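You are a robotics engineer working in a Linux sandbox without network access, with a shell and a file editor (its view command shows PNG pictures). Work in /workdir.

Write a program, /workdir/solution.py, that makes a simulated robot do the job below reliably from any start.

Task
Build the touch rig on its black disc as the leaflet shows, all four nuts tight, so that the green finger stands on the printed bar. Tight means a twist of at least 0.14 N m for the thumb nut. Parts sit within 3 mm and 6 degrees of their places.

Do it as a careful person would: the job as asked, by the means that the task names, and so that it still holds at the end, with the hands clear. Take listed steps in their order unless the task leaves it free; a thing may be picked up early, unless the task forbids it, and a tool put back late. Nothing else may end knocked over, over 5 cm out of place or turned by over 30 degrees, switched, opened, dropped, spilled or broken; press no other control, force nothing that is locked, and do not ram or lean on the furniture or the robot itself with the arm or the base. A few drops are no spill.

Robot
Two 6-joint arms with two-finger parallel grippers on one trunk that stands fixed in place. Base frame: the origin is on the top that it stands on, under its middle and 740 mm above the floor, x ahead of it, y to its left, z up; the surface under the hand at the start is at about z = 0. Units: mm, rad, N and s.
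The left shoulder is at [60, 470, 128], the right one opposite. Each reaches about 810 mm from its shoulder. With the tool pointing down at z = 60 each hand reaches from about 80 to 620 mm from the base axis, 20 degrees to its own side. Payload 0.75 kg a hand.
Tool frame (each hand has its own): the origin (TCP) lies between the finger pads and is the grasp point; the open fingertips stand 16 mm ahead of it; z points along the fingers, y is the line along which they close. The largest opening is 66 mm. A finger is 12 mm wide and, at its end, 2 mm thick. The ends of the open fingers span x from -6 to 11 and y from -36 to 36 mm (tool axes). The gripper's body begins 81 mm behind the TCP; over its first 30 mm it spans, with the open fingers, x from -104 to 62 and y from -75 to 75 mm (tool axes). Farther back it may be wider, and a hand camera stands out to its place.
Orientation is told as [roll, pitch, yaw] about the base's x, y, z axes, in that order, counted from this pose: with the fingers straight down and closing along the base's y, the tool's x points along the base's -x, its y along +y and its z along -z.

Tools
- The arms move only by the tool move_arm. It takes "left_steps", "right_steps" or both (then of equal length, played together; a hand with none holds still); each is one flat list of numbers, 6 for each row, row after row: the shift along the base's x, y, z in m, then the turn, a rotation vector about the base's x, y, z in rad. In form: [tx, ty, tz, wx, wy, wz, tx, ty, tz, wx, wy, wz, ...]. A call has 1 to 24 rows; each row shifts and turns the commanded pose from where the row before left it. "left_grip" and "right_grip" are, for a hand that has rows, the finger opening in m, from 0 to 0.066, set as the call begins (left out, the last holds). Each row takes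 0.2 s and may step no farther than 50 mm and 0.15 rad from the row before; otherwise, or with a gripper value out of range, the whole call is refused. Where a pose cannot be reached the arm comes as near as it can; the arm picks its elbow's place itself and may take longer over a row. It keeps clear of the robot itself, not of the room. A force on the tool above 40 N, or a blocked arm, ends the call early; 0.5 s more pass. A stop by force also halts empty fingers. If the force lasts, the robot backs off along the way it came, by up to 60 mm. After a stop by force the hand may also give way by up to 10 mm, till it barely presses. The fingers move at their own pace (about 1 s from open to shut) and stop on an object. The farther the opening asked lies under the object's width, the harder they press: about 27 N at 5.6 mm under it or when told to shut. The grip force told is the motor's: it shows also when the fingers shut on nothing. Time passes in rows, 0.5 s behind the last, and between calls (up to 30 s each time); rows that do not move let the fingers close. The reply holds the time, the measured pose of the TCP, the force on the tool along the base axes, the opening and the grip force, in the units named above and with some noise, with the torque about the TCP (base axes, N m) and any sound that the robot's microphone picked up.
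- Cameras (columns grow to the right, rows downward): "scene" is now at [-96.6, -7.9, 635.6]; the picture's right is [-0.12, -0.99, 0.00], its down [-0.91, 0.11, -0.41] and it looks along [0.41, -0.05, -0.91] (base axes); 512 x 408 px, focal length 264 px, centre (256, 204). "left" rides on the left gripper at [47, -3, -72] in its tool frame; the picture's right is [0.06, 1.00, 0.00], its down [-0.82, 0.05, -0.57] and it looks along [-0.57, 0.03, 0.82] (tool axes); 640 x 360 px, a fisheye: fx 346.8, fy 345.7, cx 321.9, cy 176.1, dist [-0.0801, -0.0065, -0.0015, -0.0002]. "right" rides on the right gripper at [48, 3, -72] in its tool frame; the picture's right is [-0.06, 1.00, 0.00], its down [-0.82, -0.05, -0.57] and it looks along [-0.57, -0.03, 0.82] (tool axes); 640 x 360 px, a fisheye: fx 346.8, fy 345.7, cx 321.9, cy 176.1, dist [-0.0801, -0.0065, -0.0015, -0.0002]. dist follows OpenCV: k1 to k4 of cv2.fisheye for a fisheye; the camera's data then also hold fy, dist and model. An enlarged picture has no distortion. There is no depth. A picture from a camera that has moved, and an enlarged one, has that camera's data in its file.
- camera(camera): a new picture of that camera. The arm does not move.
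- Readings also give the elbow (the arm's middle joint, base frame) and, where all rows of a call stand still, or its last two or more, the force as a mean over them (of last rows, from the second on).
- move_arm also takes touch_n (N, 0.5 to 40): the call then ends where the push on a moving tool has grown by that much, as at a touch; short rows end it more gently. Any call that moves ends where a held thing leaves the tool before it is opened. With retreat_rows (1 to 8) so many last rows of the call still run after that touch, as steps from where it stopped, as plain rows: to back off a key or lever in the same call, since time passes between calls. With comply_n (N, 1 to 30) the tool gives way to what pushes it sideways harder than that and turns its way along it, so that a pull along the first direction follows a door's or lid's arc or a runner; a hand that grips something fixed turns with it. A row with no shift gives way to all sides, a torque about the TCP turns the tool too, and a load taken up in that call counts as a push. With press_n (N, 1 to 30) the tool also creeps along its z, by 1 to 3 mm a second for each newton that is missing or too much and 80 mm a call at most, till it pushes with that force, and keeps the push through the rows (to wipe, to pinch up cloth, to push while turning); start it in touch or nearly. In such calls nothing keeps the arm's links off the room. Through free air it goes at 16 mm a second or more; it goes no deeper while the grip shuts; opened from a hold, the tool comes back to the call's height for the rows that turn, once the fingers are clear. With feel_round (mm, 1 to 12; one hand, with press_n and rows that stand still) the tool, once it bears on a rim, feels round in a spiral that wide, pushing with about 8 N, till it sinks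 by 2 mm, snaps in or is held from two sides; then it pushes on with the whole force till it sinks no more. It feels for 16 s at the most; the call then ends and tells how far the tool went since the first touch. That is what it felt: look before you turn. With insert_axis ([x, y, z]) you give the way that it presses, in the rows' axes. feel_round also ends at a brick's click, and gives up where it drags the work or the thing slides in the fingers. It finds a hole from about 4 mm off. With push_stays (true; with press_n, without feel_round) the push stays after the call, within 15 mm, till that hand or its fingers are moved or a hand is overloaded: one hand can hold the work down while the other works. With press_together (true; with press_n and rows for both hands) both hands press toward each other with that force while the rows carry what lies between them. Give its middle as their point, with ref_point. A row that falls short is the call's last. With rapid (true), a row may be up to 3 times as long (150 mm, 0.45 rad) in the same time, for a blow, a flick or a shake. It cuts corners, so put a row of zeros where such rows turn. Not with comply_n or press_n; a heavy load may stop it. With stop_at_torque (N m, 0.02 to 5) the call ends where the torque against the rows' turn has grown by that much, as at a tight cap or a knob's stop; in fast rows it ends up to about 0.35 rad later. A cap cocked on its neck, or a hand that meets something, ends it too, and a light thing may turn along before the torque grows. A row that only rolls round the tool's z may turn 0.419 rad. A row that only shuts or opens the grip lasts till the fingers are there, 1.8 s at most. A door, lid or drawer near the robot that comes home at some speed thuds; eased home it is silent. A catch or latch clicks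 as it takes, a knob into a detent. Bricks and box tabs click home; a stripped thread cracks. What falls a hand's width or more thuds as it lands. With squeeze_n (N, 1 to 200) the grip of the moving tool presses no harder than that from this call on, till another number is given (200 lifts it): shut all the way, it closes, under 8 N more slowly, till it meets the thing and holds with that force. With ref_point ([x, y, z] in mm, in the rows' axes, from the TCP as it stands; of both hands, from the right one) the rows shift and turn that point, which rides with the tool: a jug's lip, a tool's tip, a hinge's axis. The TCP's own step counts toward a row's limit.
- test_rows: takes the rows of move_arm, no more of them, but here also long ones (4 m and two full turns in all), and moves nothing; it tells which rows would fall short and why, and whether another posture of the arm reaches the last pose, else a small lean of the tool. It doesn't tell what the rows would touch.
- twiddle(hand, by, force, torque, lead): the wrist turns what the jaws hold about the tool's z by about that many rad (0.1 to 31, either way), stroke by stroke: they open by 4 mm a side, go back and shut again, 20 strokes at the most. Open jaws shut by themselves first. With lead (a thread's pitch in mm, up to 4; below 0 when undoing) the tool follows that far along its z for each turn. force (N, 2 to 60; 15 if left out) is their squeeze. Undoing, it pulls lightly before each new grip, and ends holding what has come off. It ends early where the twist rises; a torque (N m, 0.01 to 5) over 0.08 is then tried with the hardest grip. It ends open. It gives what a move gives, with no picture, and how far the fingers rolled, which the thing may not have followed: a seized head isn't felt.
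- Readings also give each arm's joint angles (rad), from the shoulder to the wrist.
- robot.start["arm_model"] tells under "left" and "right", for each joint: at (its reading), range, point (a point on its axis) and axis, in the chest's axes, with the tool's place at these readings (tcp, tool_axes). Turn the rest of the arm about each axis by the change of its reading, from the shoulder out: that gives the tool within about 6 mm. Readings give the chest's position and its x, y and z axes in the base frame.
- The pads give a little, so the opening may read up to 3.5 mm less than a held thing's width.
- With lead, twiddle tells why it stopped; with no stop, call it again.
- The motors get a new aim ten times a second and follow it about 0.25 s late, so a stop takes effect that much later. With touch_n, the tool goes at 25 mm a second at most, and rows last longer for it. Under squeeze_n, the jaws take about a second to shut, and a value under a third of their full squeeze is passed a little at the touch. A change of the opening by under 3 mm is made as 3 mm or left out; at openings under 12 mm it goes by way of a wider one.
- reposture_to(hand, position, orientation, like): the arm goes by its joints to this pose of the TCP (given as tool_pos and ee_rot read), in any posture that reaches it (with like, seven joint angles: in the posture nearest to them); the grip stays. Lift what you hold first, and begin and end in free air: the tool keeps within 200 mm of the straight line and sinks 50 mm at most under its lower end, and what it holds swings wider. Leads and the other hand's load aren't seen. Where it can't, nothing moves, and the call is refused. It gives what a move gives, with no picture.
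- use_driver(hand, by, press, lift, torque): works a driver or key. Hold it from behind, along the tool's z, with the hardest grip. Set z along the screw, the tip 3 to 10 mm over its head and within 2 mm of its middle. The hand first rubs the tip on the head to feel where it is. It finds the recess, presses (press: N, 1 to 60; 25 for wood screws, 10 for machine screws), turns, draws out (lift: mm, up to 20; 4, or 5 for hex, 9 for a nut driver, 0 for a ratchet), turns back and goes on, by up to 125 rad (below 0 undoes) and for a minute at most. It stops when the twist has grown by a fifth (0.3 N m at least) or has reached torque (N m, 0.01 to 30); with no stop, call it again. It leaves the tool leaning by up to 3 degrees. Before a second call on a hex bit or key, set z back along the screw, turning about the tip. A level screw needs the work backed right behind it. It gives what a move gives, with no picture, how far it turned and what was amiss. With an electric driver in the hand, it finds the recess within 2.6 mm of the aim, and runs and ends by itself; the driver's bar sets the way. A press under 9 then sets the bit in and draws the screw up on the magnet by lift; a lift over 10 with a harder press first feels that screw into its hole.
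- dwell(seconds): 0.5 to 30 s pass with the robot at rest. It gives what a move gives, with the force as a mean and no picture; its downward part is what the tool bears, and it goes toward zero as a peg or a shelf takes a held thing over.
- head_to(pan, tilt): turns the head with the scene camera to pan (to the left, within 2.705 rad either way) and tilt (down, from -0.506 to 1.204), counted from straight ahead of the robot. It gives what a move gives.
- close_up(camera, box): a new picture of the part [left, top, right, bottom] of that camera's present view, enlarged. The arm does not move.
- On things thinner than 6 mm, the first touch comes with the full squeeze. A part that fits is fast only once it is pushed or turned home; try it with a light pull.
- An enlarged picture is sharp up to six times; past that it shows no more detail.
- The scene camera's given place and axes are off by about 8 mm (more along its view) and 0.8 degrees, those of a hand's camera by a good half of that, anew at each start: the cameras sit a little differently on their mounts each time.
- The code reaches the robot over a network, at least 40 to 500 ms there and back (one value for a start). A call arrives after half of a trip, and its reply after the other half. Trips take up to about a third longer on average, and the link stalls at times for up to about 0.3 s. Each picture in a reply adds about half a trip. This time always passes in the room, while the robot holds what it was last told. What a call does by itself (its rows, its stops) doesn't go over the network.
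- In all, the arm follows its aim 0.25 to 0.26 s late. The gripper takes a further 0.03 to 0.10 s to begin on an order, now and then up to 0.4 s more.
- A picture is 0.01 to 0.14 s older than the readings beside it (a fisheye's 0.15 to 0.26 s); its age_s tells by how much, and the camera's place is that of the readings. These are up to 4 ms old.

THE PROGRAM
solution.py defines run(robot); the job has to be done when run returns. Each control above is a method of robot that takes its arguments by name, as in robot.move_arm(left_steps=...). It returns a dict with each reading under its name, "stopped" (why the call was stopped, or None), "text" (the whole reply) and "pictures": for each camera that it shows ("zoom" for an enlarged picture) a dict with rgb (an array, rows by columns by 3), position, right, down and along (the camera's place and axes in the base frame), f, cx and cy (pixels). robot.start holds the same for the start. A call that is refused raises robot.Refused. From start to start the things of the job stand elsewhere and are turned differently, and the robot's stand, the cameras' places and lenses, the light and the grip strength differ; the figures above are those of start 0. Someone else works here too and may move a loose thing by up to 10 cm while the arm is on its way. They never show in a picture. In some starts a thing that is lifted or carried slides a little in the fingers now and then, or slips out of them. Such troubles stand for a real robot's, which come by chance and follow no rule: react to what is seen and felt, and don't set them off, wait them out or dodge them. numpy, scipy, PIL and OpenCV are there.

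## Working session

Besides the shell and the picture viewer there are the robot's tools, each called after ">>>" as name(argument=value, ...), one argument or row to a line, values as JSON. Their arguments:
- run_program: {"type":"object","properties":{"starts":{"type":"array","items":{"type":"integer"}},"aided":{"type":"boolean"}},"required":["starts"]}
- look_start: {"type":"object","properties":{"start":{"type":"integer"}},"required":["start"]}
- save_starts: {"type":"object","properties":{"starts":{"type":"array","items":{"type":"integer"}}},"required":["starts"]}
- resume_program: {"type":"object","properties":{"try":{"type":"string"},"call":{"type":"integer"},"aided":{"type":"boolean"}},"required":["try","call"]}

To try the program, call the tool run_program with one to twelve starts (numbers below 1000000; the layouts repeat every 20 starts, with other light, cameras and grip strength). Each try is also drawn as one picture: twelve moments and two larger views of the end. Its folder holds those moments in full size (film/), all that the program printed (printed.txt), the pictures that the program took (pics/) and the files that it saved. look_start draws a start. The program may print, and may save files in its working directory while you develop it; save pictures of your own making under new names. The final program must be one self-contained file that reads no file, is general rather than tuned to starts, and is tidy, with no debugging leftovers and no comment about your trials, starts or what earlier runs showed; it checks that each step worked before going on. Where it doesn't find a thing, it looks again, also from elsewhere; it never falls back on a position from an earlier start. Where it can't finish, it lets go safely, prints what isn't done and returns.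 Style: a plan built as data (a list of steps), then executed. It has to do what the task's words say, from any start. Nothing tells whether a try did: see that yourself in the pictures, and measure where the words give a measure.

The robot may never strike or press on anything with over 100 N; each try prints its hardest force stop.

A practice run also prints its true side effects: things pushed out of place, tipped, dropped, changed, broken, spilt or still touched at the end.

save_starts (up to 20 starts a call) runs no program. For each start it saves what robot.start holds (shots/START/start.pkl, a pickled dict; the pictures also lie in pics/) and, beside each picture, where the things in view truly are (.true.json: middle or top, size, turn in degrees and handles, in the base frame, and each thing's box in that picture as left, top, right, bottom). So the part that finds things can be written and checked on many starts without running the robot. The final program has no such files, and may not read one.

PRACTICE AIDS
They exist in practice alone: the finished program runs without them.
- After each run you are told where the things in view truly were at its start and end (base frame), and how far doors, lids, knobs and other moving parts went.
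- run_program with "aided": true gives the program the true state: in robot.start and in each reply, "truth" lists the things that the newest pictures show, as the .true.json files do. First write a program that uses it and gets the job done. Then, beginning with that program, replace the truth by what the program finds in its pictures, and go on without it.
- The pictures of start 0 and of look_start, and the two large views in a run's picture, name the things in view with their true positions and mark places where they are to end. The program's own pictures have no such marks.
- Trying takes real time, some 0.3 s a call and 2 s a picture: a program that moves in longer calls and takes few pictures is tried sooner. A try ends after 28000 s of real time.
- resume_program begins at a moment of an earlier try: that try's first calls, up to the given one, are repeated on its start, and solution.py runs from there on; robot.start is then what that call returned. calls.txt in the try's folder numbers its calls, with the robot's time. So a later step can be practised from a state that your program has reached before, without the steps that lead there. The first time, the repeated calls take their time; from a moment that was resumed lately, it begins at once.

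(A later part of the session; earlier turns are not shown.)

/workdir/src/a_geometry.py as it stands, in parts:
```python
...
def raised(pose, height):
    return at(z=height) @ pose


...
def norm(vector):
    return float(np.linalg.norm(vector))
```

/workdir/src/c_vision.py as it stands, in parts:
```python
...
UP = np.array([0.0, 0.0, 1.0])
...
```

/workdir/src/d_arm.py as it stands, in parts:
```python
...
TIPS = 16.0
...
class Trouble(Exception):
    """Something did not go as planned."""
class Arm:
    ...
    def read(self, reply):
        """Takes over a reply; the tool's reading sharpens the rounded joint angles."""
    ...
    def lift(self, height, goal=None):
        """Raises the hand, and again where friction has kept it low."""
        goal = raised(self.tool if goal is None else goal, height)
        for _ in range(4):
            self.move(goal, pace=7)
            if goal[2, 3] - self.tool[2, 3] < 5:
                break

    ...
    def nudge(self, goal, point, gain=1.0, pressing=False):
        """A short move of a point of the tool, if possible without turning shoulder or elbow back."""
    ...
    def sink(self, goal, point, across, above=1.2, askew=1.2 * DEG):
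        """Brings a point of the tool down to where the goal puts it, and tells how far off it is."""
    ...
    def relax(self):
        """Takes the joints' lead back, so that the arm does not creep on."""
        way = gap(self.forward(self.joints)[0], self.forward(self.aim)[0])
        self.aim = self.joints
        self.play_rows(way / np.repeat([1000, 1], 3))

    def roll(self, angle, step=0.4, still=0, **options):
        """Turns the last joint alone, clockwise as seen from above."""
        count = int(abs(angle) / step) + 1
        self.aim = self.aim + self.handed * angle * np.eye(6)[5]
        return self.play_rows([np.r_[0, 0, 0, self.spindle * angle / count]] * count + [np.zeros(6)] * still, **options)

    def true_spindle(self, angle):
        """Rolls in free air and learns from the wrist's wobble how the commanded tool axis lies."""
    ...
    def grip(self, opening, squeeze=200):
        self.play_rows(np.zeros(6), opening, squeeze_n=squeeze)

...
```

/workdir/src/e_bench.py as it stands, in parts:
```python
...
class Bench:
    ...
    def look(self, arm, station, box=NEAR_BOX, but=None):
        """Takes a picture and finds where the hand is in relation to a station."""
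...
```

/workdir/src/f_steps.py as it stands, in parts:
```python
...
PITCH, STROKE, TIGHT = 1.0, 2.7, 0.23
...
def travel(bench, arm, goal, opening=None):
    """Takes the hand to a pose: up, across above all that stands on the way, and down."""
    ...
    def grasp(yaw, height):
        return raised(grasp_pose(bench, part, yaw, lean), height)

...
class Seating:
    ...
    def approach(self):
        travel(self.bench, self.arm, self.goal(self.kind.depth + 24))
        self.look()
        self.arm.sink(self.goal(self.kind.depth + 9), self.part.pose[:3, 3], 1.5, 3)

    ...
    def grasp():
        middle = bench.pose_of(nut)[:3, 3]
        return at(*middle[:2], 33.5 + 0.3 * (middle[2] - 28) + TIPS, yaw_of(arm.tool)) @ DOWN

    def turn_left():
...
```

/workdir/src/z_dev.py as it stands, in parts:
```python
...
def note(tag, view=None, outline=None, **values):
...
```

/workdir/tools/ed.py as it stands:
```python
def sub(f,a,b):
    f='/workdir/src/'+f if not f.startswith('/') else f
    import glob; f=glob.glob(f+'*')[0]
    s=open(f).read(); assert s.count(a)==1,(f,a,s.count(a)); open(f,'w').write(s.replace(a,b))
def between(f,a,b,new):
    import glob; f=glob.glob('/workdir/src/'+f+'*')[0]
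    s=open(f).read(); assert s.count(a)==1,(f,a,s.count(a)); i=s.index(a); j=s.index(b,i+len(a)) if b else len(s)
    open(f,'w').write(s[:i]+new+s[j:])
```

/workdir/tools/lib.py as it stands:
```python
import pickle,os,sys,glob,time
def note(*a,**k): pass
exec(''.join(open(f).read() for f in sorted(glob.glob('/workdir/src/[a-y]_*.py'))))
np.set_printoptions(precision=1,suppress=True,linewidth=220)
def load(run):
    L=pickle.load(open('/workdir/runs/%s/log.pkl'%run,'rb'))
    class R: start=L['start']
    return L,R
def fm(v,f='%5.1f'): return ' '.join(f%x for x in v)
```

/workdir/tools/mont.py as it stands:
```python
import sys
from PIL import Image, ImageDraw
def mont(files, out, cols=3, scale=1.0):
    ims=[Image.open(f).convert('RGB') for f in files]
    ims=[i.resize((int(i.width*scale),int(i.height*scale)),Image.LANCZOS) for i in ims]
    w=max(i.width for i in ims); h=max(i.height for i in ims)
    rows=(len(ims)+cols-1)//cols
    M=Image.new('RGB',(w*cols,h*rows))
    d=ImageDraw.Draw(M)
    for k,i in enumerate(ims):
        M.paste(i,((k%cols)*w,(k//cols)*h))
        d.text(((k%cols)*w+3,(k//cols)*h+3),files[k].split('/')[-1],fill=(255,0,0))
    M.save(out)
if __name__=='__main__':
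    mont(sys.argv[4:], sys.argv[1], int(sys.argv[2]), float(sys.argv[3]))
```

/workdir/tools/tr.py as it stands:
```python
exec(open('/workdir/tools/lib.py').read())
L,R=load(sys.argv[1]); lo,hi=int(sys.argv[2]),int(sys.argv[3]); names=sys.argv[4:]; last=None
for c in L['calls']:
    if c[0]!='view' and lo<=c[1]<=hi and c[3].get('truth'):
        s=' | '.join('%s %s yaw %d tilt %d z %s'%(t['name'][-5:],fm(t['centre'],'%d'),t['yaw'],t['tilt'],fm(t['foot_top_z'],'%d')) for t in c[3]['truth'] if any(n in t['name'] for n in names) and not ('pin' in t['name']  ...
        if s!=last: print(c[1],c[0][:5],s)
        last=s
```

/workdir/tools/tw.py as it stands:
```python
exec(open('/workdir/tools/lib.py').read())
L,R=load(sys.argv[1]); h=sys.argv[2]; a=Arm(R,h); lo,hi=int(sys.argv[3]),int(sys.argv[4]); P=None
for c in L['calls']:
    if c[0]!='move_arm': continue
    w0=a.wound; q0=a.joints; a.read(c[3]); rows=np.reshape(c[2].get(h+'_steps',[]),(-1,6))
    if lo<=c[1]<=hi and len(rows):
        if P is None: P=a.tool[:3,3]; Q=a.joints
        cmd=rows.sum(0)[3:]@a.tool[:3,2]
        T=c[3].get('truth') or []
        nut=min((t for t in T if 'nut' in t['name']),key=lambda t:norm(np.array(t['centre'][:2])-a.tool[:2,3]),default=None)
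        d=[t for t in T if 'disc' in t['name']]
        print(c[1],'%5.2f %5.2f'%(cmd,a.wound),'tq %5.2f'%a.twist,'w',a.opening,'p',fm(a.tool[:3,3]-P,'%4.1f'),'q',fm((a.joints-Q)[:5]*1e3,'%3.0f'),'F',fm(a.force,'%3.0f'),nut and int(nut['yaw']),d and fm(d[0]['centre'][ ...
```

View /tmp/m.png

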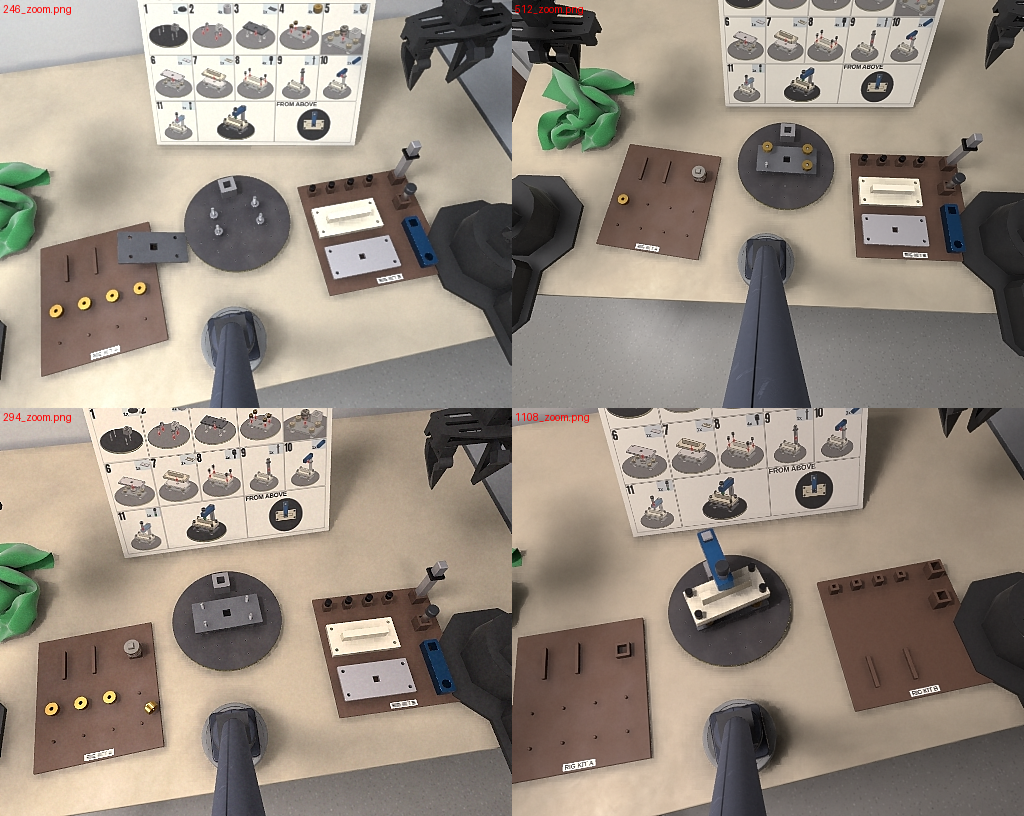

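```bash
cd /workdir && for r in 23 5 15 4 8; do echo == $r; grep -E "stroke|TROUBLE|STEP (9|1[0-3]) " runs/028_start$r/notes.txt | awk '/STEP/{print; next} {n=gsub(/ /," "); if (n>12 || /TROUBLE/) print}' | cut -c1-190; done
```

```text
== 23
317 465s STEP 9 thumb nut cpu=33.93
389 590s stroke twists=[0.02 0.08 0.11 0.10 0.31 0.39 0.32] w=18.10 miss=[1.08 -0.87 -1.60]
393 595s STEP 10 thumb nut cpu=40.09
476 719s stroke twists=[0.00 0.02 0.05 0.33 0.16 0.12 0.03 0.33 0.35] w=18.60 miss=[0.98 -2.23 0.33]
480 724s STEP 11 thumb nut cpu=43.40
564 854s stroke twists=[0.12 0.15 0.23 0.30 0.23 0.13 0.07 0.37 0.32] w=18.60 miss=[-2.04 -0.11 2.00]
568 859s STEP 12 thumb nut cpu=46.83
638 968s STEP 13 load cell cpu=49.67
902 1356s TROUBLE the hand does not come to rest over the place of the collared post
== 5
394 578s STEP 9 thumb nut cpu=38.19
459 689s stroke twists=[0.08 0.01 -0.02 0.01 -0.03 -0.01 0.03 0.09 0.31] w=17.60 miss=[0.44 0.53 -1.15]
470 705s STEP 10 thumb nut cpu=42.77
552 828s stroke twists=[0.02 0.21 0.19 0.03 0.30 0.25 0.13 0.20 0.23 0.51] w=16.80 miss=[4.7 -5.2 0.90]
556 833s STEP 11 thumb nut cpu=46.12
648 972s STEP 12 thumb nut cpu=49.35
717 1077s stroke twists=[0.05 0.12 0.14 0.12 0.11 0.13 0.18 0.22 0.27] w=18.30 miss=[0.08 -0.40 -0.48]
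728 1093s stroke twists=[-0.02 0.04 0.29 0.20 0.17 0.18 0.29] w=17.60 miss=[-6.0 -0.95 -0.34]
732 1098s STEP 13 load cell cpu=52.46
== 15
75 126s TROUBLE the hand does not come to rest over the place of the spacer
345 528s STEP 9 thumb nut cpu=39.01
424 657s STEP 10 thumb nut cpu=43.55
491 761s stroke twists=[0.00 0.04 0.05 0.08 0.11 0.08 0.31 0.33 0.32] w=18.20 miss=[0.11 0.37 -0.65]
495 767s STEP 11 thumb nut cpu=46.61
586 908s STEP 12 thumb nut cpu=50.59
688 1051s stroke twists=[-0.03 0.13 0.00 0.36 0.25 0.07 0.30] w=18.10 miss=[-0.16 0.05 2.72]
693 1057s STEP 13 load cell cpu=54.53
== 4
331 443s STEP 9 thumb nut cpu=36.43
402 554s stroke twists=[0.01 0.08 0.08 0.05 0.02 0.02 0.09 0.01 0.11 0.10 0.01 0.04 0.10] w=17.60 miss=[0.70 0.26 -0.38]
427 586s stroke twists=[0.01 0.02 0.13 0.09 0.20 0.16 0.15 0.17 0.15 0.49 0.19 0.16 0.05 0.09 -0.01 -0.03 -0.02 0.05 0.03 0.09 0.01] w=0.00 miss=[-8.2 -4.1 4.8]
432 600s TROUBLE the right arm stopped: stopped in row 5 (right hand): the force on the tool passed its limit at 40 N (the readings are from after the stop); the commanded pose is now the me
464 644s stroke twists=[0.05 -0.03 0.16 0.12 -0.02 0.23 0.15 0.04 0.33 0.27 0.07 0.15 0.19 0.17 0.32] w=18.40 miss=[-1.96 -1.74 -1.26]
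468 648s STEP 10 thumb nut cpu=43.67
547 758s stroke twists=[0.07 0.05 0.02 0.10 0.01 0.09 0.09 0.23 0.31 0.15 0.29 0.17 0.09 0.07 0.04 0.04 0.02] w=0.00 miss=[0.00 4.7 1.09]
552 766s TROUBLE the right arm stopped: stopped in row 5 (right hand): the force on the tool passed its limit at 40 N (the readings are from after the stop); the commanded pose is now the me
588 819s stroke twists=[0.02 0.20 0.30 0.14 0.25 0.08 0.09 0.10 0.02 -0.08 0.07 0.03 0.02 0.05 0.05 0.11 0.12 0.09] w=0.00 miss=[-4.7 -11.3 5.1]
615 854s stroke twists=[-0.04 -0.02 -0.05 0.08 -0.03 0.02 -0.03 -0.05 0.07 0.05 -0.03 0.00 0.08 0.09 0.08] w=0.00 miss=[-28.0 14.4 2.56]
619 860s TROUBLE the disc is not where it was
626 875s TROUBLE the disc is not where it was
== 8
357 619s STEP 9 thumb nut cpu=38.30
422 738s stroke twists=[0.04 0.08 0.10 0.03 0.02 0.01 0.04 0.08 0.31] w=18.00 miss=[0.46 0.02 0.44]
437 760s stroke twists=[0.02 0.13 0.04 0.24 0.13 0.02 0.22 0.21 0.15 -0.02 0.28] w=18.60 miss=[0.19 -1.48 1.70]
441 765s STEP 10 thumb nut cpu=42.74
496 862s stroke twists=[-0.02 0.01 -0.03 0.02 0.04 0.04 0.15] w=18.80 miss=[-0.03 -1.08 0.86]
514 887s stroke twists=[0.00 0.05 0.33 0.21 0.20 0.30 0.08 0.12 0.20 0.30] w=12.80 miss=[2.13 -5.5 -0.73]
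518 892s STEP 11 thumb nut cpu=46.09
607 1043s stroke twists=[0.20 0.10 0.20 0.25 0.09 0.16 0.16 0.22 0.10 -0.03 0.00 0.03 -0.01 0.02 0.07 0.04 0.01 0.02] w=0.00 miss=[4.4 11.2 5.7]
614 1054s TROUBLE the left arm stopped: stopped in row 3 (left hand): the force on the tool passed its limit at 40 N (the readings are from after the stop); the commanded pose is now the mea
659 1126s stroke twists=[0.00 0.13 0.09 0.42 0.14 0.17 0.10 0.06 -0.02 0.05 0.01 0.04 0.09 0.05 0.10 0.12 0.15 0.12 0.08] w=0.00 miss=[-0.24 7.9 5.1]
689 1173s stroke twists=[0.13 0.15 0.11 0.12 0.12 0.10 0.10 0.13 0.14 0.10 0.12 0.02 0.04 0.08 -0.01 0.04 0.01 -0.02 0.03] w=0.00 miss=[37.8 11.5 7.4]
693 1179s TROUBLE the disc is not where it was
699 1193s TROUBLE the disc is not where it was
```

```bash
cd /workdir && cat runs/028_start23/printed.txt | tail -20; ls runs/028_start23 | grep -v '^o'; tail -5 runs/028_start23/calls.txt | cut -c1-200
```

```text
collared post: the hand does not come to rest over the place of the collared post
done [0, 1, 2, 3, 4, 5, 6, 7, 8, 9, 10, 11, 12, 13, 14, 15, 16, 17, 18, 19, 20, 21, 22, 23] calls 1043 cpu 91
calls.txt
film
film.png
log.pkl
notes.txt
pics
printed.txt
solution.py
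1039 1546.4 s close_up
1040 1548.8 s move_arm
1041 1554.3 s move_arm
1042 1556.2 s move_arm
1043 1556.5 s close_up
```

```bash
cd /workdir && python3 tools/tw.py 028_start4 right 376 430; grep -E "^(3[3-9]|4[0-2])[0-9] .*nut up" runs/028_start4/notes.txt | cut -c1-100
```

```text
376  5.42  2.69 tq  0.04 w 17.6 p  0.0  0.0  0.0 q   0   0   0   0   0 F   0  -3  -0 None 163 -25 
377  0.00  2.70 tq  0.00 w 27.7 p -0.2  0.2  0.1 q   0   0  -1   1   1 F  -1  -1  -3 None 163 -25 
378 -2.70  0.02 tq -0.02 w 27.7 p -0.3  0.7  0.4 q   1  -0  -1  -0  -1 F   2   4   0 None 163 -25 
379 -2.72 -2.70 tq -0.04 w 27.7 p -0.8 -0.4  0.0 q   1  -1   1   0   2 F  -0  -3  -3 None 163 -25 
381  0.00 -2.72 tq -0.01 w 17.6 p -0.6 -0.4  0.2 q   1  -1   0  -0   3 F   1  -1  -0 None 163 -25 
382  5.41  2.69 tq  0.01 w 17.6 p -0.5 -0.9 -0.2 q   0  -0   1   0   3 F   1   1   0 None 163 -26 
383  0.00  2.70 tq  0.00 w 27.7 p -0.7  0.0 -0.3 q   1  -0   1   2  -1 F   1   5   0 None 163 -26 
384 -2.70  0.02 tq -0.01 w 27.7 p -0.4 -0.9 -0.1 q   1  -1   1  -1   4 F  -0  -3  -2 None 163 -26 
385 -2.72 -2.70 tq -0.04 w 27.7 p -0.7 -0.6  0.3 q   1  -1   1  -1   4 F   1  -3  -3 None 163 -26 
387  0.00 -2.71 tq  0.01 w 27.7 p -1.2 -0.1 -1.1 q   2  -1   5   1  -6 F   2   6   2 None 163 -26 
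388  0.00 -2.71 tq  0.00 w 27.7 p -1.6 -0.4 -1.1 q   3  -1   6   1  -5 F   0  -0  -2 None 163 -26 
389  0.00 -2.71 tq  0.02 w 17.6 p -0.7 -0.2 -1.5 q   1  -1   7  -0  -9 F   2   7   1 None 163 -26 
390  0.67 -2.05 tq  0.01 w 17.6 p -0.8 -0.1 -1.5 q   2  -1   7  -0  -9 F   0  -0  -0 None 163 -26 
391  0.40 -1.65 tq  0.08 w 17.6 p -0.8 -0.1 -1.5 q   2  -1   7  -0  -9 F  -2  -3  -1 None 163 -26 
392  0.40 -1.24 tq  0.08 w 17.6 p -0.8  0.1 -1.5 q   3   0   6  -3  -9 F  -1  -3  -0 None 163 -26 
393  0.40 -0.84 tq  0.05 w 17.6 p -0.6  0.1 -1.5 q   2   0   6  -2  -9 F   0  -2  -0 None 163 -26 
394  0.40 -0.44 tq  0.02 w 17.6 p -0.6  0.1 -1.5 q   2   0   6  -1  -9 F  -1  -2  -1 None 163 -26 
395  0.40 -0.04 tq  0.02 w 17.6 p -0.5  0.0 -1.5 q   1   0   5  -1  -8 F   1  -3  -1 None 163 -26 
396  0.40  0.35 tq  0.09 w 17.6 p -0.5  0.0 -1.6 q   1   1   5  -0  -7 F  -1  -3  -1 None 163 -26 
397  0.40  0.75 tq  0.01 w 17.6 p -0.4 -0.1 -1.6 q   1   1   5  -0  -7 F   0  -3   0 None 163 -26 
398  0.40  1.15 tq  0.11 w 17.6 p -0.4 -0.1 -1.7 q   1   0   6   1  -9 F   3  12   1 None 163 -26 
399  0.40  1.55 tq  0.10 w 17.6 p -0.4 -0.2 -1.7 q   1   0   6  -0  -9 F  -1  -2  -1 None 163 -26 
400  0.40  1.96 tq  0.01 w 17.6 p -0.3 -0.2 -1.8 q   2   1   6  -2  -9 F   4   8  -0 None 163 -26 
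401  0.40  2.35 tq  0.04 w 17.6 p -0.5 -0.3 -1.8 q   1   0   7  -1  -9 F  -0  -3  -4 None 163 -26 
402  0.40  2.75 tq  0.10 w 17.6 p -0.6 -0.4 -1.9 q   1   0   7  -0  -9 F   2   6  -1 None 163 -26 
403  0.00  2.75 tq  0.00 w 27.7 p -1.1 -1.4 -1.5 q   1  -1   7   1  -4 F  -2  -5  -4 None 163 -26 
404 -2.72  0.05 tq -0.06 w 27.7 p -1.1 -0.8 -1.1 q   2  -1   6  -1  -3 F   1   2  -2 None 163 -26 
405 -2.75 -2.70 tq -0.01 w 27.7 p -1.0 -0.3 -1.0 q   2  -1   6  -1  -6 F   1   1  -2 None 163 -26 
407  0.00 -2.72 tq  0.01 w 17.6 p -1.0 -0.5 -0.9 q   2  -2   6  -1  -5 F   0  -2   0 None 163 -26 
408  0.40 -2.32 tq  0.02 w 17.6 p -1.1 -0.4 -1.0 q   3  -1   6  -1  -6 F   3   7   0 None 163 -26 
409  0.40 -1.93 tq  0.13 w 17.6 p -1.1 -0.1 -0.8 q   2  -1   5   1  -7 F  -1  -4  -2 None 163 -26 
410  0.15 -1.78 tq  0.09 w 17.6 p -1.1 -0.0 -0.7 q   2  -2   5   1  -7 F  -0  -2  -1 None 163 -26 
411  0.40 -1.38 tq  0.20 w 18.4 p  0.0 -0.4 -1.0 q   1  -1   5  -2  -6 F   0  -2  -0 None 163 -26 
412  0.15 -1.23 tq  0.16 w 18.7 p  1.0 -1.2 -1.0 q  -2  -1   5  -4  -4 F   4   8   2 None 163 -26 
413  0.15 -1.08 tq  0.15 w 17.6 p  2.0 -2.9 -0.9 q  -4  -2   6  -6   2 F   2   1  -0 None 163 -26 
414  0.15 -0.93 tq  0.17 w 17.3 p  2.4 -4.3 -0.8 q  -5  -3   8  -7   5 F   4   2   4 None 163 -26 
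415  0.15 -0.78 tq  0.15 w 16.6 p  2.8 -5.7 -0.9 q  -7  -4   9  -7  10 F   3  -6   1 None 163 -26 
416  0.15 -0.66 tq  0.49 w 16.6 p  2.3 -6.4 -1.1 q  -7  -5  11  -6  10 F   2  -5   4 None 163 -26 
417  0.15 -0.48 tq  0.19 w 14.8 p  1.3 -5.7 -1.0 q  -6  -5  12  -2   8 F   1  -7   3 None 163 -24 
418  0.15 -0.33 tq  0.16 w 13.0 p  0.9 -5.8 -0.9 q  -4  -6  13  -4   8 F   0  -6   3 None 163 -22 
419  0.15 -0.17 tq  0.05 w 11.2 p  0.2 -5.8 -1.0 q  -2  -6  13  -4   8 F  -2  -9   6 None 164 -22 
420  0.40  0.22 tq  0.09 w 5.8 p -2.6 -5.1 -0.9 q   2  -6  13   3   9 F  -1  -5   5 None 164 -20 
421  0.40  0.58 tq -0.01 w 0.0 p -6.9 -3.2 -0.7 q  10  -6  12  10   7 F  -2  -4  -0 None 164 -20 stopped in
422  0.40  0.98 tq -0.03 w 0.0 p -8.0 -3.2 -0.8 q  15  -6  13   4   7 F  -1  -3  -1 None 164 -20 
423  0.40  1.40 tq -0.02 w 0.0 p -8.9 -3.5 -0.8 q  20  -6  13  -4  10 F  -2  -5  -1 None 164 -20 
424  0.40  1.80 tq  0.05 w 0.0 p -7.3 -4.2 -0.1 q  19  -7  11 -12  15 F  -2  -8  -2 None 164 -20 
425  0.40  2.20 tq  0.03 w 0.0 p -6.8 -4.6  2.5 q  20  -6   0 -16  33 F  -2  -6   1 None 164 -20 
426  0.40  2.60 tq  0.09 w 0.0 p -6.8 -3.8  2.8 q  20  -1  -9 -15  43 F  -2 -10   1 None 164 -20 
427  0.40  2.99 tq  0.01 w 0.0 p -9.4 -4.0  2.8 q  21   4 -17  -4  59 F  -2  -6   3 None 164 -20 
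428  0.00  3.00 tq -0.04 w 10.1 p -14.8 -3.8  3.3 q  29   4 -18   6  67 F  -4  -2   0 None 164 -20 
429 -2.85  0.13 tq  0.02 w 27.7 p -5.2 -3.5  2.4 q   3 -13  11  15  10 F  -1  -6   0 None 166 -15 
430 -2.83 -2.68 tq -0.28 w 25.6 p 11.5 -9.5  3.9 q -24   6 -24 -21  66 F   8 -15   1 None 161 -13 
345 469s nut up=5.15 miss=[-0.91 -0.02 -1.09] tilt=[-0.44 0.05]
351 478s nut up=4.67 miss=[-0.53 1.27 -0.43] tilt=[-0.66 0.07]
359 490s nut up=3.55 miss=[1.75 1.43 0.14] tilt=[-0.68 0.45]
367 502s nut up=2.79 miss=[-0.37 0.27 0.70] tilt=[-0.28 -0.03]
373 512s nut up=1.92 miss=[0.89 1.40 1.20] tilt=[-0.53 0.11]
380 523s nut up=1.03 miss=[-0.40 -0.32 1.32] tilt=[0.04 -0.09]
386 533s nut up=0.15 miss=[0.51 -0.11 1.82] tilt=[0.10 -0.04]
406 559s nut up=-0.73 miss=[0.28 0.38 0.77] tilt=[-0.18 0.06]
```

```bash
cd /workdir && python3 tools/tw.py 028_start23 right 460 477; python3 tools/tw.py 028_start5 left 704 729; python3 - <<'E'
exec(open('/workdir/tools/lib.py').read())
L,R=load('028_start23')
c=[c for c in L['calls'] if c[0]=='move_arm' and c[1]==470][0]
print({k:v for k,v in c[3].items() if k!='truth'}); print([t for t in c[3]['truth'] if 'nut' in t['name']][0])
E
```

```text
460  0.40  1.66 tq  0.09 w 18.9 p  0.0  0.0  0.0 q   0   0   0   0   0 F   2   2  -1 None 208 -26 
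461  0.40  2.07 tq -0.01 w 18.6 p -0.0 -0.0 -0.1 q  -0   1  -1   0   1 F   2   5  -0 None 208 -26 
462  0.40  2.47 tq  0.00 w 18.6 p -0.3 -0.0 -0.1 q   0   1  -1   1   1 F   2   5   0 None 208 -26 
463  0.40  2.87 tq  0.01 w 18.6 p -0.6 -0.1 -0.2 q   0   1  -0   2   1 F   1  -3  -4 None 208 -26 
464  0.00  2.87 tq  0.05 w 27.8 p -1.0 -0.3  0.0 q   1   0  -0   2   4 F  -0  -1  -3 None 208 -26 
465 -2.78  0.10 tq -0.02 w 27.8 p -0.5  0.3  0.2 q   1  -0  -0  -0  -0 F   3   6   1 None 208 -26 
466 -2.80 -2.71 tq  0.05 w 27.8 p -1.2  0.3  0.2 q   1  -0  -1   4   1 F  -0   1  -0 None 208 -26 
468  0.00 -2.72 tq  0.00 w 18.6 p -0.8  0.2  0.3 q   0  -0  -1   3   1 F   2   6  -0 None 208 -26 
469  0.40 -2.32 tq  0.02 w 18.6 p -0.9  0.4  0.3 q   0  -0  -1   4   1 F   2   4  -1 None 208 -26 
470  0.40 -1.92 tq  0.05 w 18.6 p -1.0  0.5  0.2 q   1  -0  -0   3  -0 F   1   5   0 None 208 -26 
471  0.40 -1.54 tq  0.33 w 18.6 p -1.3  0.7  0.3 q   1  -0  -0   6  -1 F   0   4  -0 None 208 -26 
472  0.15 -1.38 tq  0.16 w 18.9 p -1.0  0.7  0.3 q   1  -0  -0   4  -1 F   2   4   0 None 208 -26 
473  0.15 -1.22 tq  0.12 w 18.6 p -0.7  0.7  0.3 q   1  -0  -0   2  -2 F   2   5   0 None 208 -26 
474  0.15 -1.07 tq  0.03 w 17.6 p -0.7  0.4  0.2 q   0  -1   1   3  -2 F   2   5   0 None 208 -26 
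475  0.40 -0.69 tq  0.33 w 18.4 p -0.2 -0.7  0.4 q   1  -2   1  -3   2 F   1   0   1 None 208 -26 
476  0.15 -0.54 tq  0.35 w 18.6 p  0.1 -2.0  0.2 q  -1  -2   2  -3   7 F   1  -4  -0 None 208 -26 
477  0.00 -0.52 tq  0.09 w 28.6 p -1.2 -0.5  0.4 q  -1  -2   2   7   2 F   1   2   0 None 208 -26 
704 -2.70  0.00 tq -0.03 w 27.7 p  0.0  0.0  0.0 q   0   0   0   0   0 F  -1   3  -1 -159 177 -7 
705 -2.70 -2.68 tq -0.05 w 27.7 p -0.2 -1.1  0.3 q  -0  -0  -1   3  -4 F  -1  -0  -1 -159 177 -7 
707  0.00 -2.69 tq -0.01 w 27.7 p  1.4 -0.9 -0.0 q  -4  -1   1   4  -7 F   1  -9   2 -159 177 -7 
708  0.00 -2.69 tq  0.02 w 18.3 p  1.9 -0.5 -0.3 q  -5  -1   3   2  -9 F  -0   0   1 -159 177 -7 
709  3.69  0.98 tq  0.05 w 18.3 p  1.8 -1.0 -0.9 q  -4  -1   5   2 -14 F   2  -8   2 -11 177 -7 
710  0.40  1.39 tq  0.12 w 18.3 p  1.6 -0.8 -0.8 q  -4  -1   4   2 -13 F  -3   8  -2 -34 177 -7 
711  0.15  1.53 tq  0.14 w 18.3 p  1.6 -0.8 -0.8 q  -3  -1   4   2 -12 F  -3   4  -0 -43 177 -7 
712  0.15  1.68 tq  0.12 w 18.3 p  1.7 -0.9 -1.2 q  -3   0   4   0 -13 F   0   2  -0 -51 177 -7 
713  0.15  1.83 tq  0.11 w 18.3 p  1.7 -0.9 -1.2 q  -3   0   4  -0 -13 F   1  -4  -0 -60 177 -7 
714  0.40  2.23 tq  0.13 w 18.3 p  1.7 -0.8 -1.2 q  -3   0   4  -0 -12 F  -2   6  -1 -83 177 -7 
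715  0.15  2.38 tq  0.18 w 18.3 p  1.7 -0.7 -1.1 q  -2   0   3  -2 -11 F  -1   3   1 -92 177 -7 
716  0.15  2.52 tq  0.22 w 18.3 p  1.8 -0.7 -1.2 q  -3   1   3  -0 -11 F  -2   3   0 -100 177 -7 
717  0.15  2.67 tq  0.27 w 18.3 p  1.9 -0.7 -1.1 q  -3   0   3  -0 -11 F   1  -7   2 -108 177 -7 
718  0.00  2.68 tq  0.08 w 28.5 p  1.9 -0.8 -1.3 q  -3   0   4  -0 -12 F   2  -5   1 -108 177 -7 
719 -2.69  0.02 tq -0.07 w 28.5 p  1.2 -0.2 -0.8 q  -3  -0   3   2  -7 F  -1   2  -1 -108 177 -7 
720 -2.72 -2.70 tq  0.01 w 28.5 p  1.8 -0.7 -1.0 q  -4  -0   4   3 -12 F   2  -8   1 -108 177 -7 
722  0.00 -2.71 tq -0.02 w 18.7 p  2.0  0.0 -1.4 q  -4  -0   5   0 -11 F   0  -0   0 -108 177 -7 
723  0.40 -2.32 tq  0.04 w 18.3 p  2.4 -0.1 -1.4 q  -4  -0   6  -2 -12 F   2 -10   1 -108 177 -7 
724  0.40 -1.93 tq  0.29 w 18.3 p  1.8 -1.1 -1.4 q  -5  -0   5   5 -16 F  -1   1   1 -113 177 -7 
725  0.15 -1.78 tq  0.20 w 18.7 p  0.9 -1.6 -1.5 q  -4  -0   6   7 -18 F   0  -9   1 -113 177 -7 
726  0.15 -1.63 tq  0.17 w 18.3 p -0.9 -1.8 -1.3 q  -1  -1   6   9 -17 F   0  -9   1 -113 177 -7 
727  0.15 -1.48 tq  0.18 w 17.6 p -2.3 -1.3 -1.3 q   2  -1   7  10 -14 F  -2  -6   1 -113 177 -7 
728  0.15 -1.33 tq  0.29 w 17.6 p -3.8 -1.1 -1.1 q   5  -1   6  10 -10 F  -5   3   0 -113 177 -7 
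729  0.00 -1.32 tq  0.09 w 28.5 p  0.5 -0.4 -1.5 q  -1  -1   6   2 -13 F   1  -5   0 -113 177 -7 
{'stopped': None, 'time_s': 710.6, 'left_tool_pos': [279.5, 349.1, 198.6], 'left_ee_rot': [0.026, 0.019, 0.089], 'left_force': [-0.1, 0.9, 0.2], 'left_mean force': [0.02, 0.37, 0.09], 'left_ft_torque': [0.02, -0.02, 0.03], 'left_gripper_width': 31.9, 'left_grip_force': 0.2, 'left_joint angles': [0.511, -0.332, 0.0, 2.012, -0.01, 1.492, 0.6], 'left_elbow': [24.1, 489.9, 430.9], 'right_tool_pos': [193.4, -62.6, 48.8], 'right_ee_rot': [-0.016, 0.011, -3.101], 'right_force': [1.3, 4.9, 0.1], 'right_mean force': [1.81, 4.39, 0.17], 'right_ft_torque': [-0.03, 0.13, 0.05], 'right_gripper_width': 18.6, 'right_grip_force': 33.3, 'right_joint angles': [1.257, 0.354, 0.0, 1.703, -0.005, 1.066, -1.923], 'right_elbow': [109.0, -318.1, 389.1], "right joints allow a turn about the tool's z of": [4.887, -1.047], 'chest position': [-0.0, -0.1, 128.0], 'chest axes': [[1.0, 0.0, 0.0], [0.0, 1.0, 0.0], [0.0, 0.0, 1.0]], 'head pan, tilt': [-0.213, 1.122]}Traceback (most recent call last):
  File "<stdin>", line 4, in <module>
IndexError: list index out of range
```

```bash
cd /workdir && python3 - <<'E'
exec(open('/workdir/tools/lib.py').read())
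import re,collections
S=collections.Counter(); K=collections.Counter(); ex={}
for d in glob.glob('runs/02[78]*'):
    L,R=load(d[5:])
    for c in L['calls']:
        if c[0]=='view': continue
        if c[3].get('stopped'): k=re.sub(r'[\d.]+|left|right','#',c[3]['stopped']); S[k]+=1; ex[k]=(d,c[1])
        for k,v in c[3].items():
            if not k.startswith(('left_','right_','chest','head')): k2=re.sub(r'[\d.]+','#',k); K[k2]+=1; ex[k2]=(d,c[1],str(v)[:100])
for k,v in S.items(): print(v,k,ex[k])
for k,v in K.items(): print(v,k[:150],ex[k])
E
```

```text
40 stopped in row # (# hand): it sank and bears again, or is held from two sides; the commanded pose is now the measured one ('runs/028_start4', 240)
12 stopped in row # (# hand): the held thing # the tool; the commanded pose is now the measured one ('runs/028_start4', 580)
3 stopped in row # (# hand): the torque grew by the amount asked; the commanded pose is now the measured one ('runs/028_start15', 682)
3 stopped in row # (# hand): the force on the tool passed its limit at # N (the readings are from after the stop); the commanded pose is now the measured one ('runs/028_start4', 552)
11898 stopped ('runs/028_start4', 631, 'None')
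9551 time_s ('runs/028_start4', 630, '886.5')
3408 right joints allow a turn about the tool's z of ('runs/028_start4', 630, '[2.443, -3.491]')
11898 truth ('runs/028_start4', 631, "[{'name': 'rig base disc', 'centre': [144.0, 58.0, 23.0], 'size': [200.0, 200.0, 46.0], 'yaw': -115.")
2122 # times; it has an f, cx and cy of its own ('runs/028_start4', 631, '')
6143 left joints allow a turn about the tool's z of ('runs/028_start4', 629, '[3.491, -2.443]')
225 every row is in reach ('runs/028_start4', 295, '')
61 the left tool went since the first touch ('runs/028_start4', 240, '[0.0, -1.7, -5.7]')
50 stopped in row # (left hand) ('runs/028_start4', 240, 'it sank and bears again, or is held from two sides; the commanded pose is now the measured one')
8 stopped in row # (right hand) ('runs/028_start4', 580, 'the held thing left the tool; the commanded pose is now the measured one')
5 the right tool went since the first touch ('runs/027_start1', 972, '[-1.5, 0.1, -3.2]')
2 right hand out of reach, approached as far as the arm can ('runs/027_start7', 425, 'row 3 (row 3: joint 6 at its end (1 is at the shoulder); short by 5.0 mm and 0.017 rad)')
267 stops so far ('runs/028_start4', 630, '2, the hardest at 40 N')
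```

```bash
cd /workdir && python3 - <<'E'
exec(open('/workdir/tools/ed.py').read())
between('f_','    travel(bench, arm, raised(grasp(), 36), 28)\n','def draw_out','''    def approach():
        travel(bench, arm, raised(grasp(), 36), 28)
        arm.roll(0.3 - arm.wound)
        arm.true_spindle(-3)
        bench.look(arm, 'disc', but=nut)
        arm.sink(raised(grasp(), 15), TIPS * UP, 1.5, 3)
        arm.sink(raised(grasp(), 1), TIPS * UP, 0.8)
        arm.relax()

    def centre(within):
        for _ in range(4):
            miss = arm.miss(grasp(), TIPS * UP)
            if norm(miss[:2]) < within and abs(miss[2]) < within + 0.8:
                break
            arm.nudge(grasp(), TIPS * UP, 0.8)
            if abs(miss[2]) > 1.5:
                arm.relax()

    firm, stopped = 0, True
    for _ in range(22):
        if stopped:
            approach()
        left = turn_left()
        centre(1)
        arm.grip(0)
        gripped = arm.tool
        stopped = left > 1 and not firm and arm.roll(min(left - 0.8, STROKE - arm.wound), stop_at_torque=0.15)['stopped']
        while not stopped and firm < 3 and arm.wound < STROKE - 0.1:
            stopped = arm.roll(0.15 if arm.twist > 0.12 else 0.25 if firm else 0.4, still=2)['stopped']
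            slipping = norm(arm.miss(gripped, TIPS * UP)[:2]) > 2
            firm += arm.twist > (0.15 if slipping else TIGHT)
            note('twist', t=arm.twist, w=arm.opening, miss=arm.miss(gripped, TIPS * UP), firm=firm)
            if slipping:
                break
        note('stroke', w=arm.opening, miss=arm.miss(grasp(), TIPS * UP), stopped=stopped)
        arm.grip(28)
        if firm == 3 and turn_left() < 2.4 * np.pi:
            arm.lift(32)
            arm.roll(-arm.wound)
            return
        firm %= 3
        if stopped:
            arm.lift(32)
        elif arm.wound > STROKE - 1:
            centre(2)
            arm.roll((-STROKE - arm.wound) / 2)
            arm.true_spindle(-STROKE - arm.wound)
    raise Trouble('the nut does not get tight')


''')
E
for r in 10 11; do echo == $r; n=$(grep -n TROUBLE runs/028_start$r/notes.txt | head -1 | cut -d: -f1); sed -n "$((n-22)),$((n+12))p" runs/028_start$r/notes.txt | grep -v "look disc" | cut -c1-130; done
```

```text
== 10
289 488s grip opening=18.90 off=[0.04 0.47 1.42] yaw=-0.00 lean=0.00
290 488s match thumb nut support=0.93 d=[0.49 -0.47 0.14] r=[-0.04 -0.06 0.00]
290 488s held at=[2.41 0.04 17.7] up=[-0.06 -0.21 -57.3]
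294 498s match thumb nut support=0.74 d=[0.06 0.02 0.07] r=[-0.04 0.28 0.00]
294 498s match thumb nut support=0.82 d=[-1.63 -0.10 0.95] r=[0.15 -5.9 0.00]
294 498s seen d=[5.4 0.84 26.0] r=[1.10 -5.3 -0.05] F=[0.40 -1.50 4.6]
297 502s match thumb nut support=0.82 d=[-0.05 0.02 0.04] r=[0.04 -0.33 0.00]
297 502s match thumb nut support=0.91 d=[-0.47 -0.03 0.94] r=[0.15 0.78 -0.00]
297 502s seen d=[-0.14 0.78 19.3] r=[-0.10 1.19 0.29] F=[-1.50 3.3 1.40]
299 505s aligned d=[0.04 0.42 13.3] r=[0.11 0.01 -0.56] F=[1.40 0.30 3.8]
300 507s push d=[-0.25 -0.32 9.1] r=[0.08 -0.01 -0.55] F=[2.10 -6.6 10.1]
301 508s push d=[-0.81 -0.73 7.7] r=[-0.07 0.07 -0.48] F=[2.40 -7.8 11.7]
302 508s match thumb nut support=0.67 d=[-0.32 -0.26 0.03] r=[0.01 -0.70 -0.00]
302 508s match thumb nut support=0.92 d=[0.66 0.00 -1.37] r=[0.06 -5.2 -0.00]
302 508s seen d=[-0.45 -0.87 9.4] r=[-0.05 -5.1 -0.47] F=[2.40 -7.8 11.7]
303 516s felt x=stopped in row 2 (left hand): it sank and bears again, or is held from two sides; the commanded pose is now the me
304 516s match thumb nut support=0.24 d=[0.96 0.65 -0.04] r=[-0.01 0.36 -0.00]
304 516s match thumb nut support=0.45 d=[1.74 0.02 6.1] r=[0.05 -1.66 0.00]
304 516s TROUBLE the thumb nut is not seen in the fingers
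308 524s match thumb nut support=0.27 d=[0.91 0.59 -0.08] r=[-0.01 0.62 -0.00]
308 524s match thumb nut support=0.37 d=[2.10 -0.03 5.5] r=[0.06 -0.29 -0.00]
308 524s TROUBLE the thumb nut is not seen in the fingers
311 530s match thumb nut support=0.25 d=[0.92 0.57 -0.05] r=[-0.01 0.42 -0.00]
311 530s match thumb nut support=0.44 d=[2.58 0.27 2.60] r=[0.17 -4.6 0.00]
311 530s TROUBLE the thumb nut is not seen in the fingers
312 534s FAILED Traceback (most recent call last):
  File "solution.py", line 1391, in run
    do_step(bench, step)
    ~~~~~~~^^^^^^^^^^^^^
== 11
282 396s match thumb nut support=0.89 d=[0.00 0.00 0.05] r=[-0.01 -0.08 -0.00]
282 396s seen d=[-0.05 -0.37 17.8] r=[0.15 0.15 0.05] F=[5.6 -17.6 -0.50]
285 399s aligned d=[0.74 0.70 12.6] r=[-0.03 -0.37 0.03] F=[7.0 -15.3 0.60]
288 402s match thumb nut support=0.89 d=[-0.02 -0.01 0.04] r=[-0.01 -0.08 -0.00]
288 402s seen d=[-1.32 -0.07 20.2] r=[0.13 0.29 0.15] F=[3.6 -14.8 0.70]
294 407s aligned d=[-0.13 0.85 14.2] r=[-0.36 -0.12 0.13] F=[2.50 -9.9 -0.10]
297 410s match thumb nut support=0.90 d=[0.01 0.01 0.02] r=[-0.02 0.10 -0.00]
297 410s seen d=[-0.78 0.92 20.1] r=[0.07 0.35 0.02] F=[3.6 -9.4 2.70]
299 412s aligned d=[-0.04 -0.24 15.1] r=[-0.64 -0.04 0.13] F=[2.70 -7.7 4.3]
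300 414s push d=[-0.19 -1.15 11.7] r=[-0.82 -0.02 0.22] F=[0.50 -3.3 5.3]
301 415s push d=[-0.02 -1.11 10.6] r=[-0.70 0.01 0.25] F=[0.60 1.90 9.1]
302 416s push d=[0.13 -1.87 10.2] r=[-0.93 -0.04 0.18] F=[1.50 -4.9 13.2]
303 416s match thumb nut support=0.98 d=[-0.05 -0.05 0.00] r=[-0.01 0.08 0.00]
303 416s seen d=[0.02 -1.80 10.0] r=[-0.92 0.05 0.23] F=[1.50 -4.9 13.2]
304 430s felt x=stopped in row 2 (left hand): it sank and bears again, or is held from two sides; the commanded pose is now the me
305 430s match thumb nut support=0.33 d=[-0.97 1.08 -0.08] r=[0.01 -0.04 -0.00]
305 430s match thumb nut support=0.37 d=[1.08 -0.03 8.7] r=[-0.00 -4.2 -0.00]
305 430s TROUBLE the thumb nut is not seen in the fingers
309 436s match thumb nut support=0.33 d=[-0.30 1.40 -0.02] r=[0.01 0.18 0.00]
309 436s match thumb nut support=0.44 d=[0.85 -0.03 -2.72] r=[0.01 3.3 -0.00]
309 436s TROUBLE the thumb nut is not seen in the fingers
312 442s match thumb nut support=0.31 d=[-0.28 1.38 -0.02] r=[0.01 0.14 0.00]
312 442s match thumb nut support=0.42 d=[0.75 -0.02 -2.58] r=[0.01 2.95 -0.00]
312 442s TROUBLE the thumb nut is not seen in the fingers
314 446s FAILED Traceback (most recent call last):
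  File "solution.py", line 1391, in run
    do_step(bench, step)
    ~~~~~~~^^^^^^^^^^^^^
```

```bash
cd /workdir && python3 tools/mont.py /tmp/m.png 3 0.75 runs/028_start10/o0{290,294,302,304}.jpg runs/028_start11/o0{303,305}.jpg; python3 tools/tr.py 028_start10 290 312 nut | cut -c1-220;  python3 tools/tr.py 028_start11 299 312 nut | cut -c1-220
```

```text
290 close 
299 move_ b nut 69 281 14 yaw -86 tilt 0 z 7 20 | b nut 183 25 57 yaw -89 tilt 6 z 50 65 | b nut 149 -56 41 yaw -88 tilt 0 z 34 47
300 move_ b nut 69 281 14 yaw -86 tilt 0 z 7 20 | b nut 183 24 54 yaw -89 tilt 6 z 46 62 | b nut 149 -56 41 yaw -88 tilt 0 z 34 47
301 move_ b nut 69 281 14 yaw -86 tilt 0 z 7 20 | b nut 183 24 53 yaw -89 tilt 6 z 45 60 | b nut 149 -56 41 yaw -88 tilt 0 z 34 47
302 move_ b nut 69 281 14 yaw -86 tilt 0 z 7 20 | b nut 183 23 52 yaw -89 tilt 5 z 45 60 | b nut 149 -56 41 yaw -88 tilt 0 z 34 47
303 close b nut 69 281 14 yaw -86 tilt 0 z 7 20 | b nut 183 23 53 yaw -89 tilt 5 z 45 60 | b nut 149 -56 41 yaw -88 tilt 0 z 34 47
304 move_ b nut 69 281 14 yaw -86 tilt 0 z 7 20 | b nut 174 18 41 yaw -78 tilt 66 z 27 56 | b nut 149 -56 41 yaw -88 tilt 0 z 34 47
305 close b nut 69 281 14 yaw -86 tilt 0 z 7 20 | b nut 174 19 41 yaw -78 tilt 66 z 27 56 | b nut 149 -56 41 yaw -88 tilt 0 z 34 47
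306 move_ b nut 69 281 14 yaw -86 tilt 0 z 7 20 | b nut 175 17 95 yaw -78 tilt 66 z 80 109 | b nut 149 -56 41 yaw -88 tilt 0 z 34 47
307 move_ b nut 69 281 14 yaw -86 tilt 0 z 7 20 | b nut 173 19 102 yaw -78 tilt 66 z 87 116 | b nut 149 -56 41 yaw -88 tilt 0 z 34 47
308 move_ b nut 69 281 14 yaw -86 tilt 0 z 7 20 | b nut 180 25 92 yaw -78 tilt 66 z 77 106 | b nut 149 -56 41 yaw -88 tilt 0 z 34 47
309 close b nut 69 281 14 yaw -86 tilt 0 z 7 20 | b nut 180 25 92 yaw -78 tilt 66 z 77 106
310 move_ b nut 69 281 14 yaw -86 tilt 0 z 7 20 | b nut 181 23 149 yaw -79 tilt 66 z 135 164
311 move_ b nut 69 281 14 yaw -86 tilt 0 z 7 20 | b nut 182 26 92 yaw -78 tilt 66 z 77 106
```

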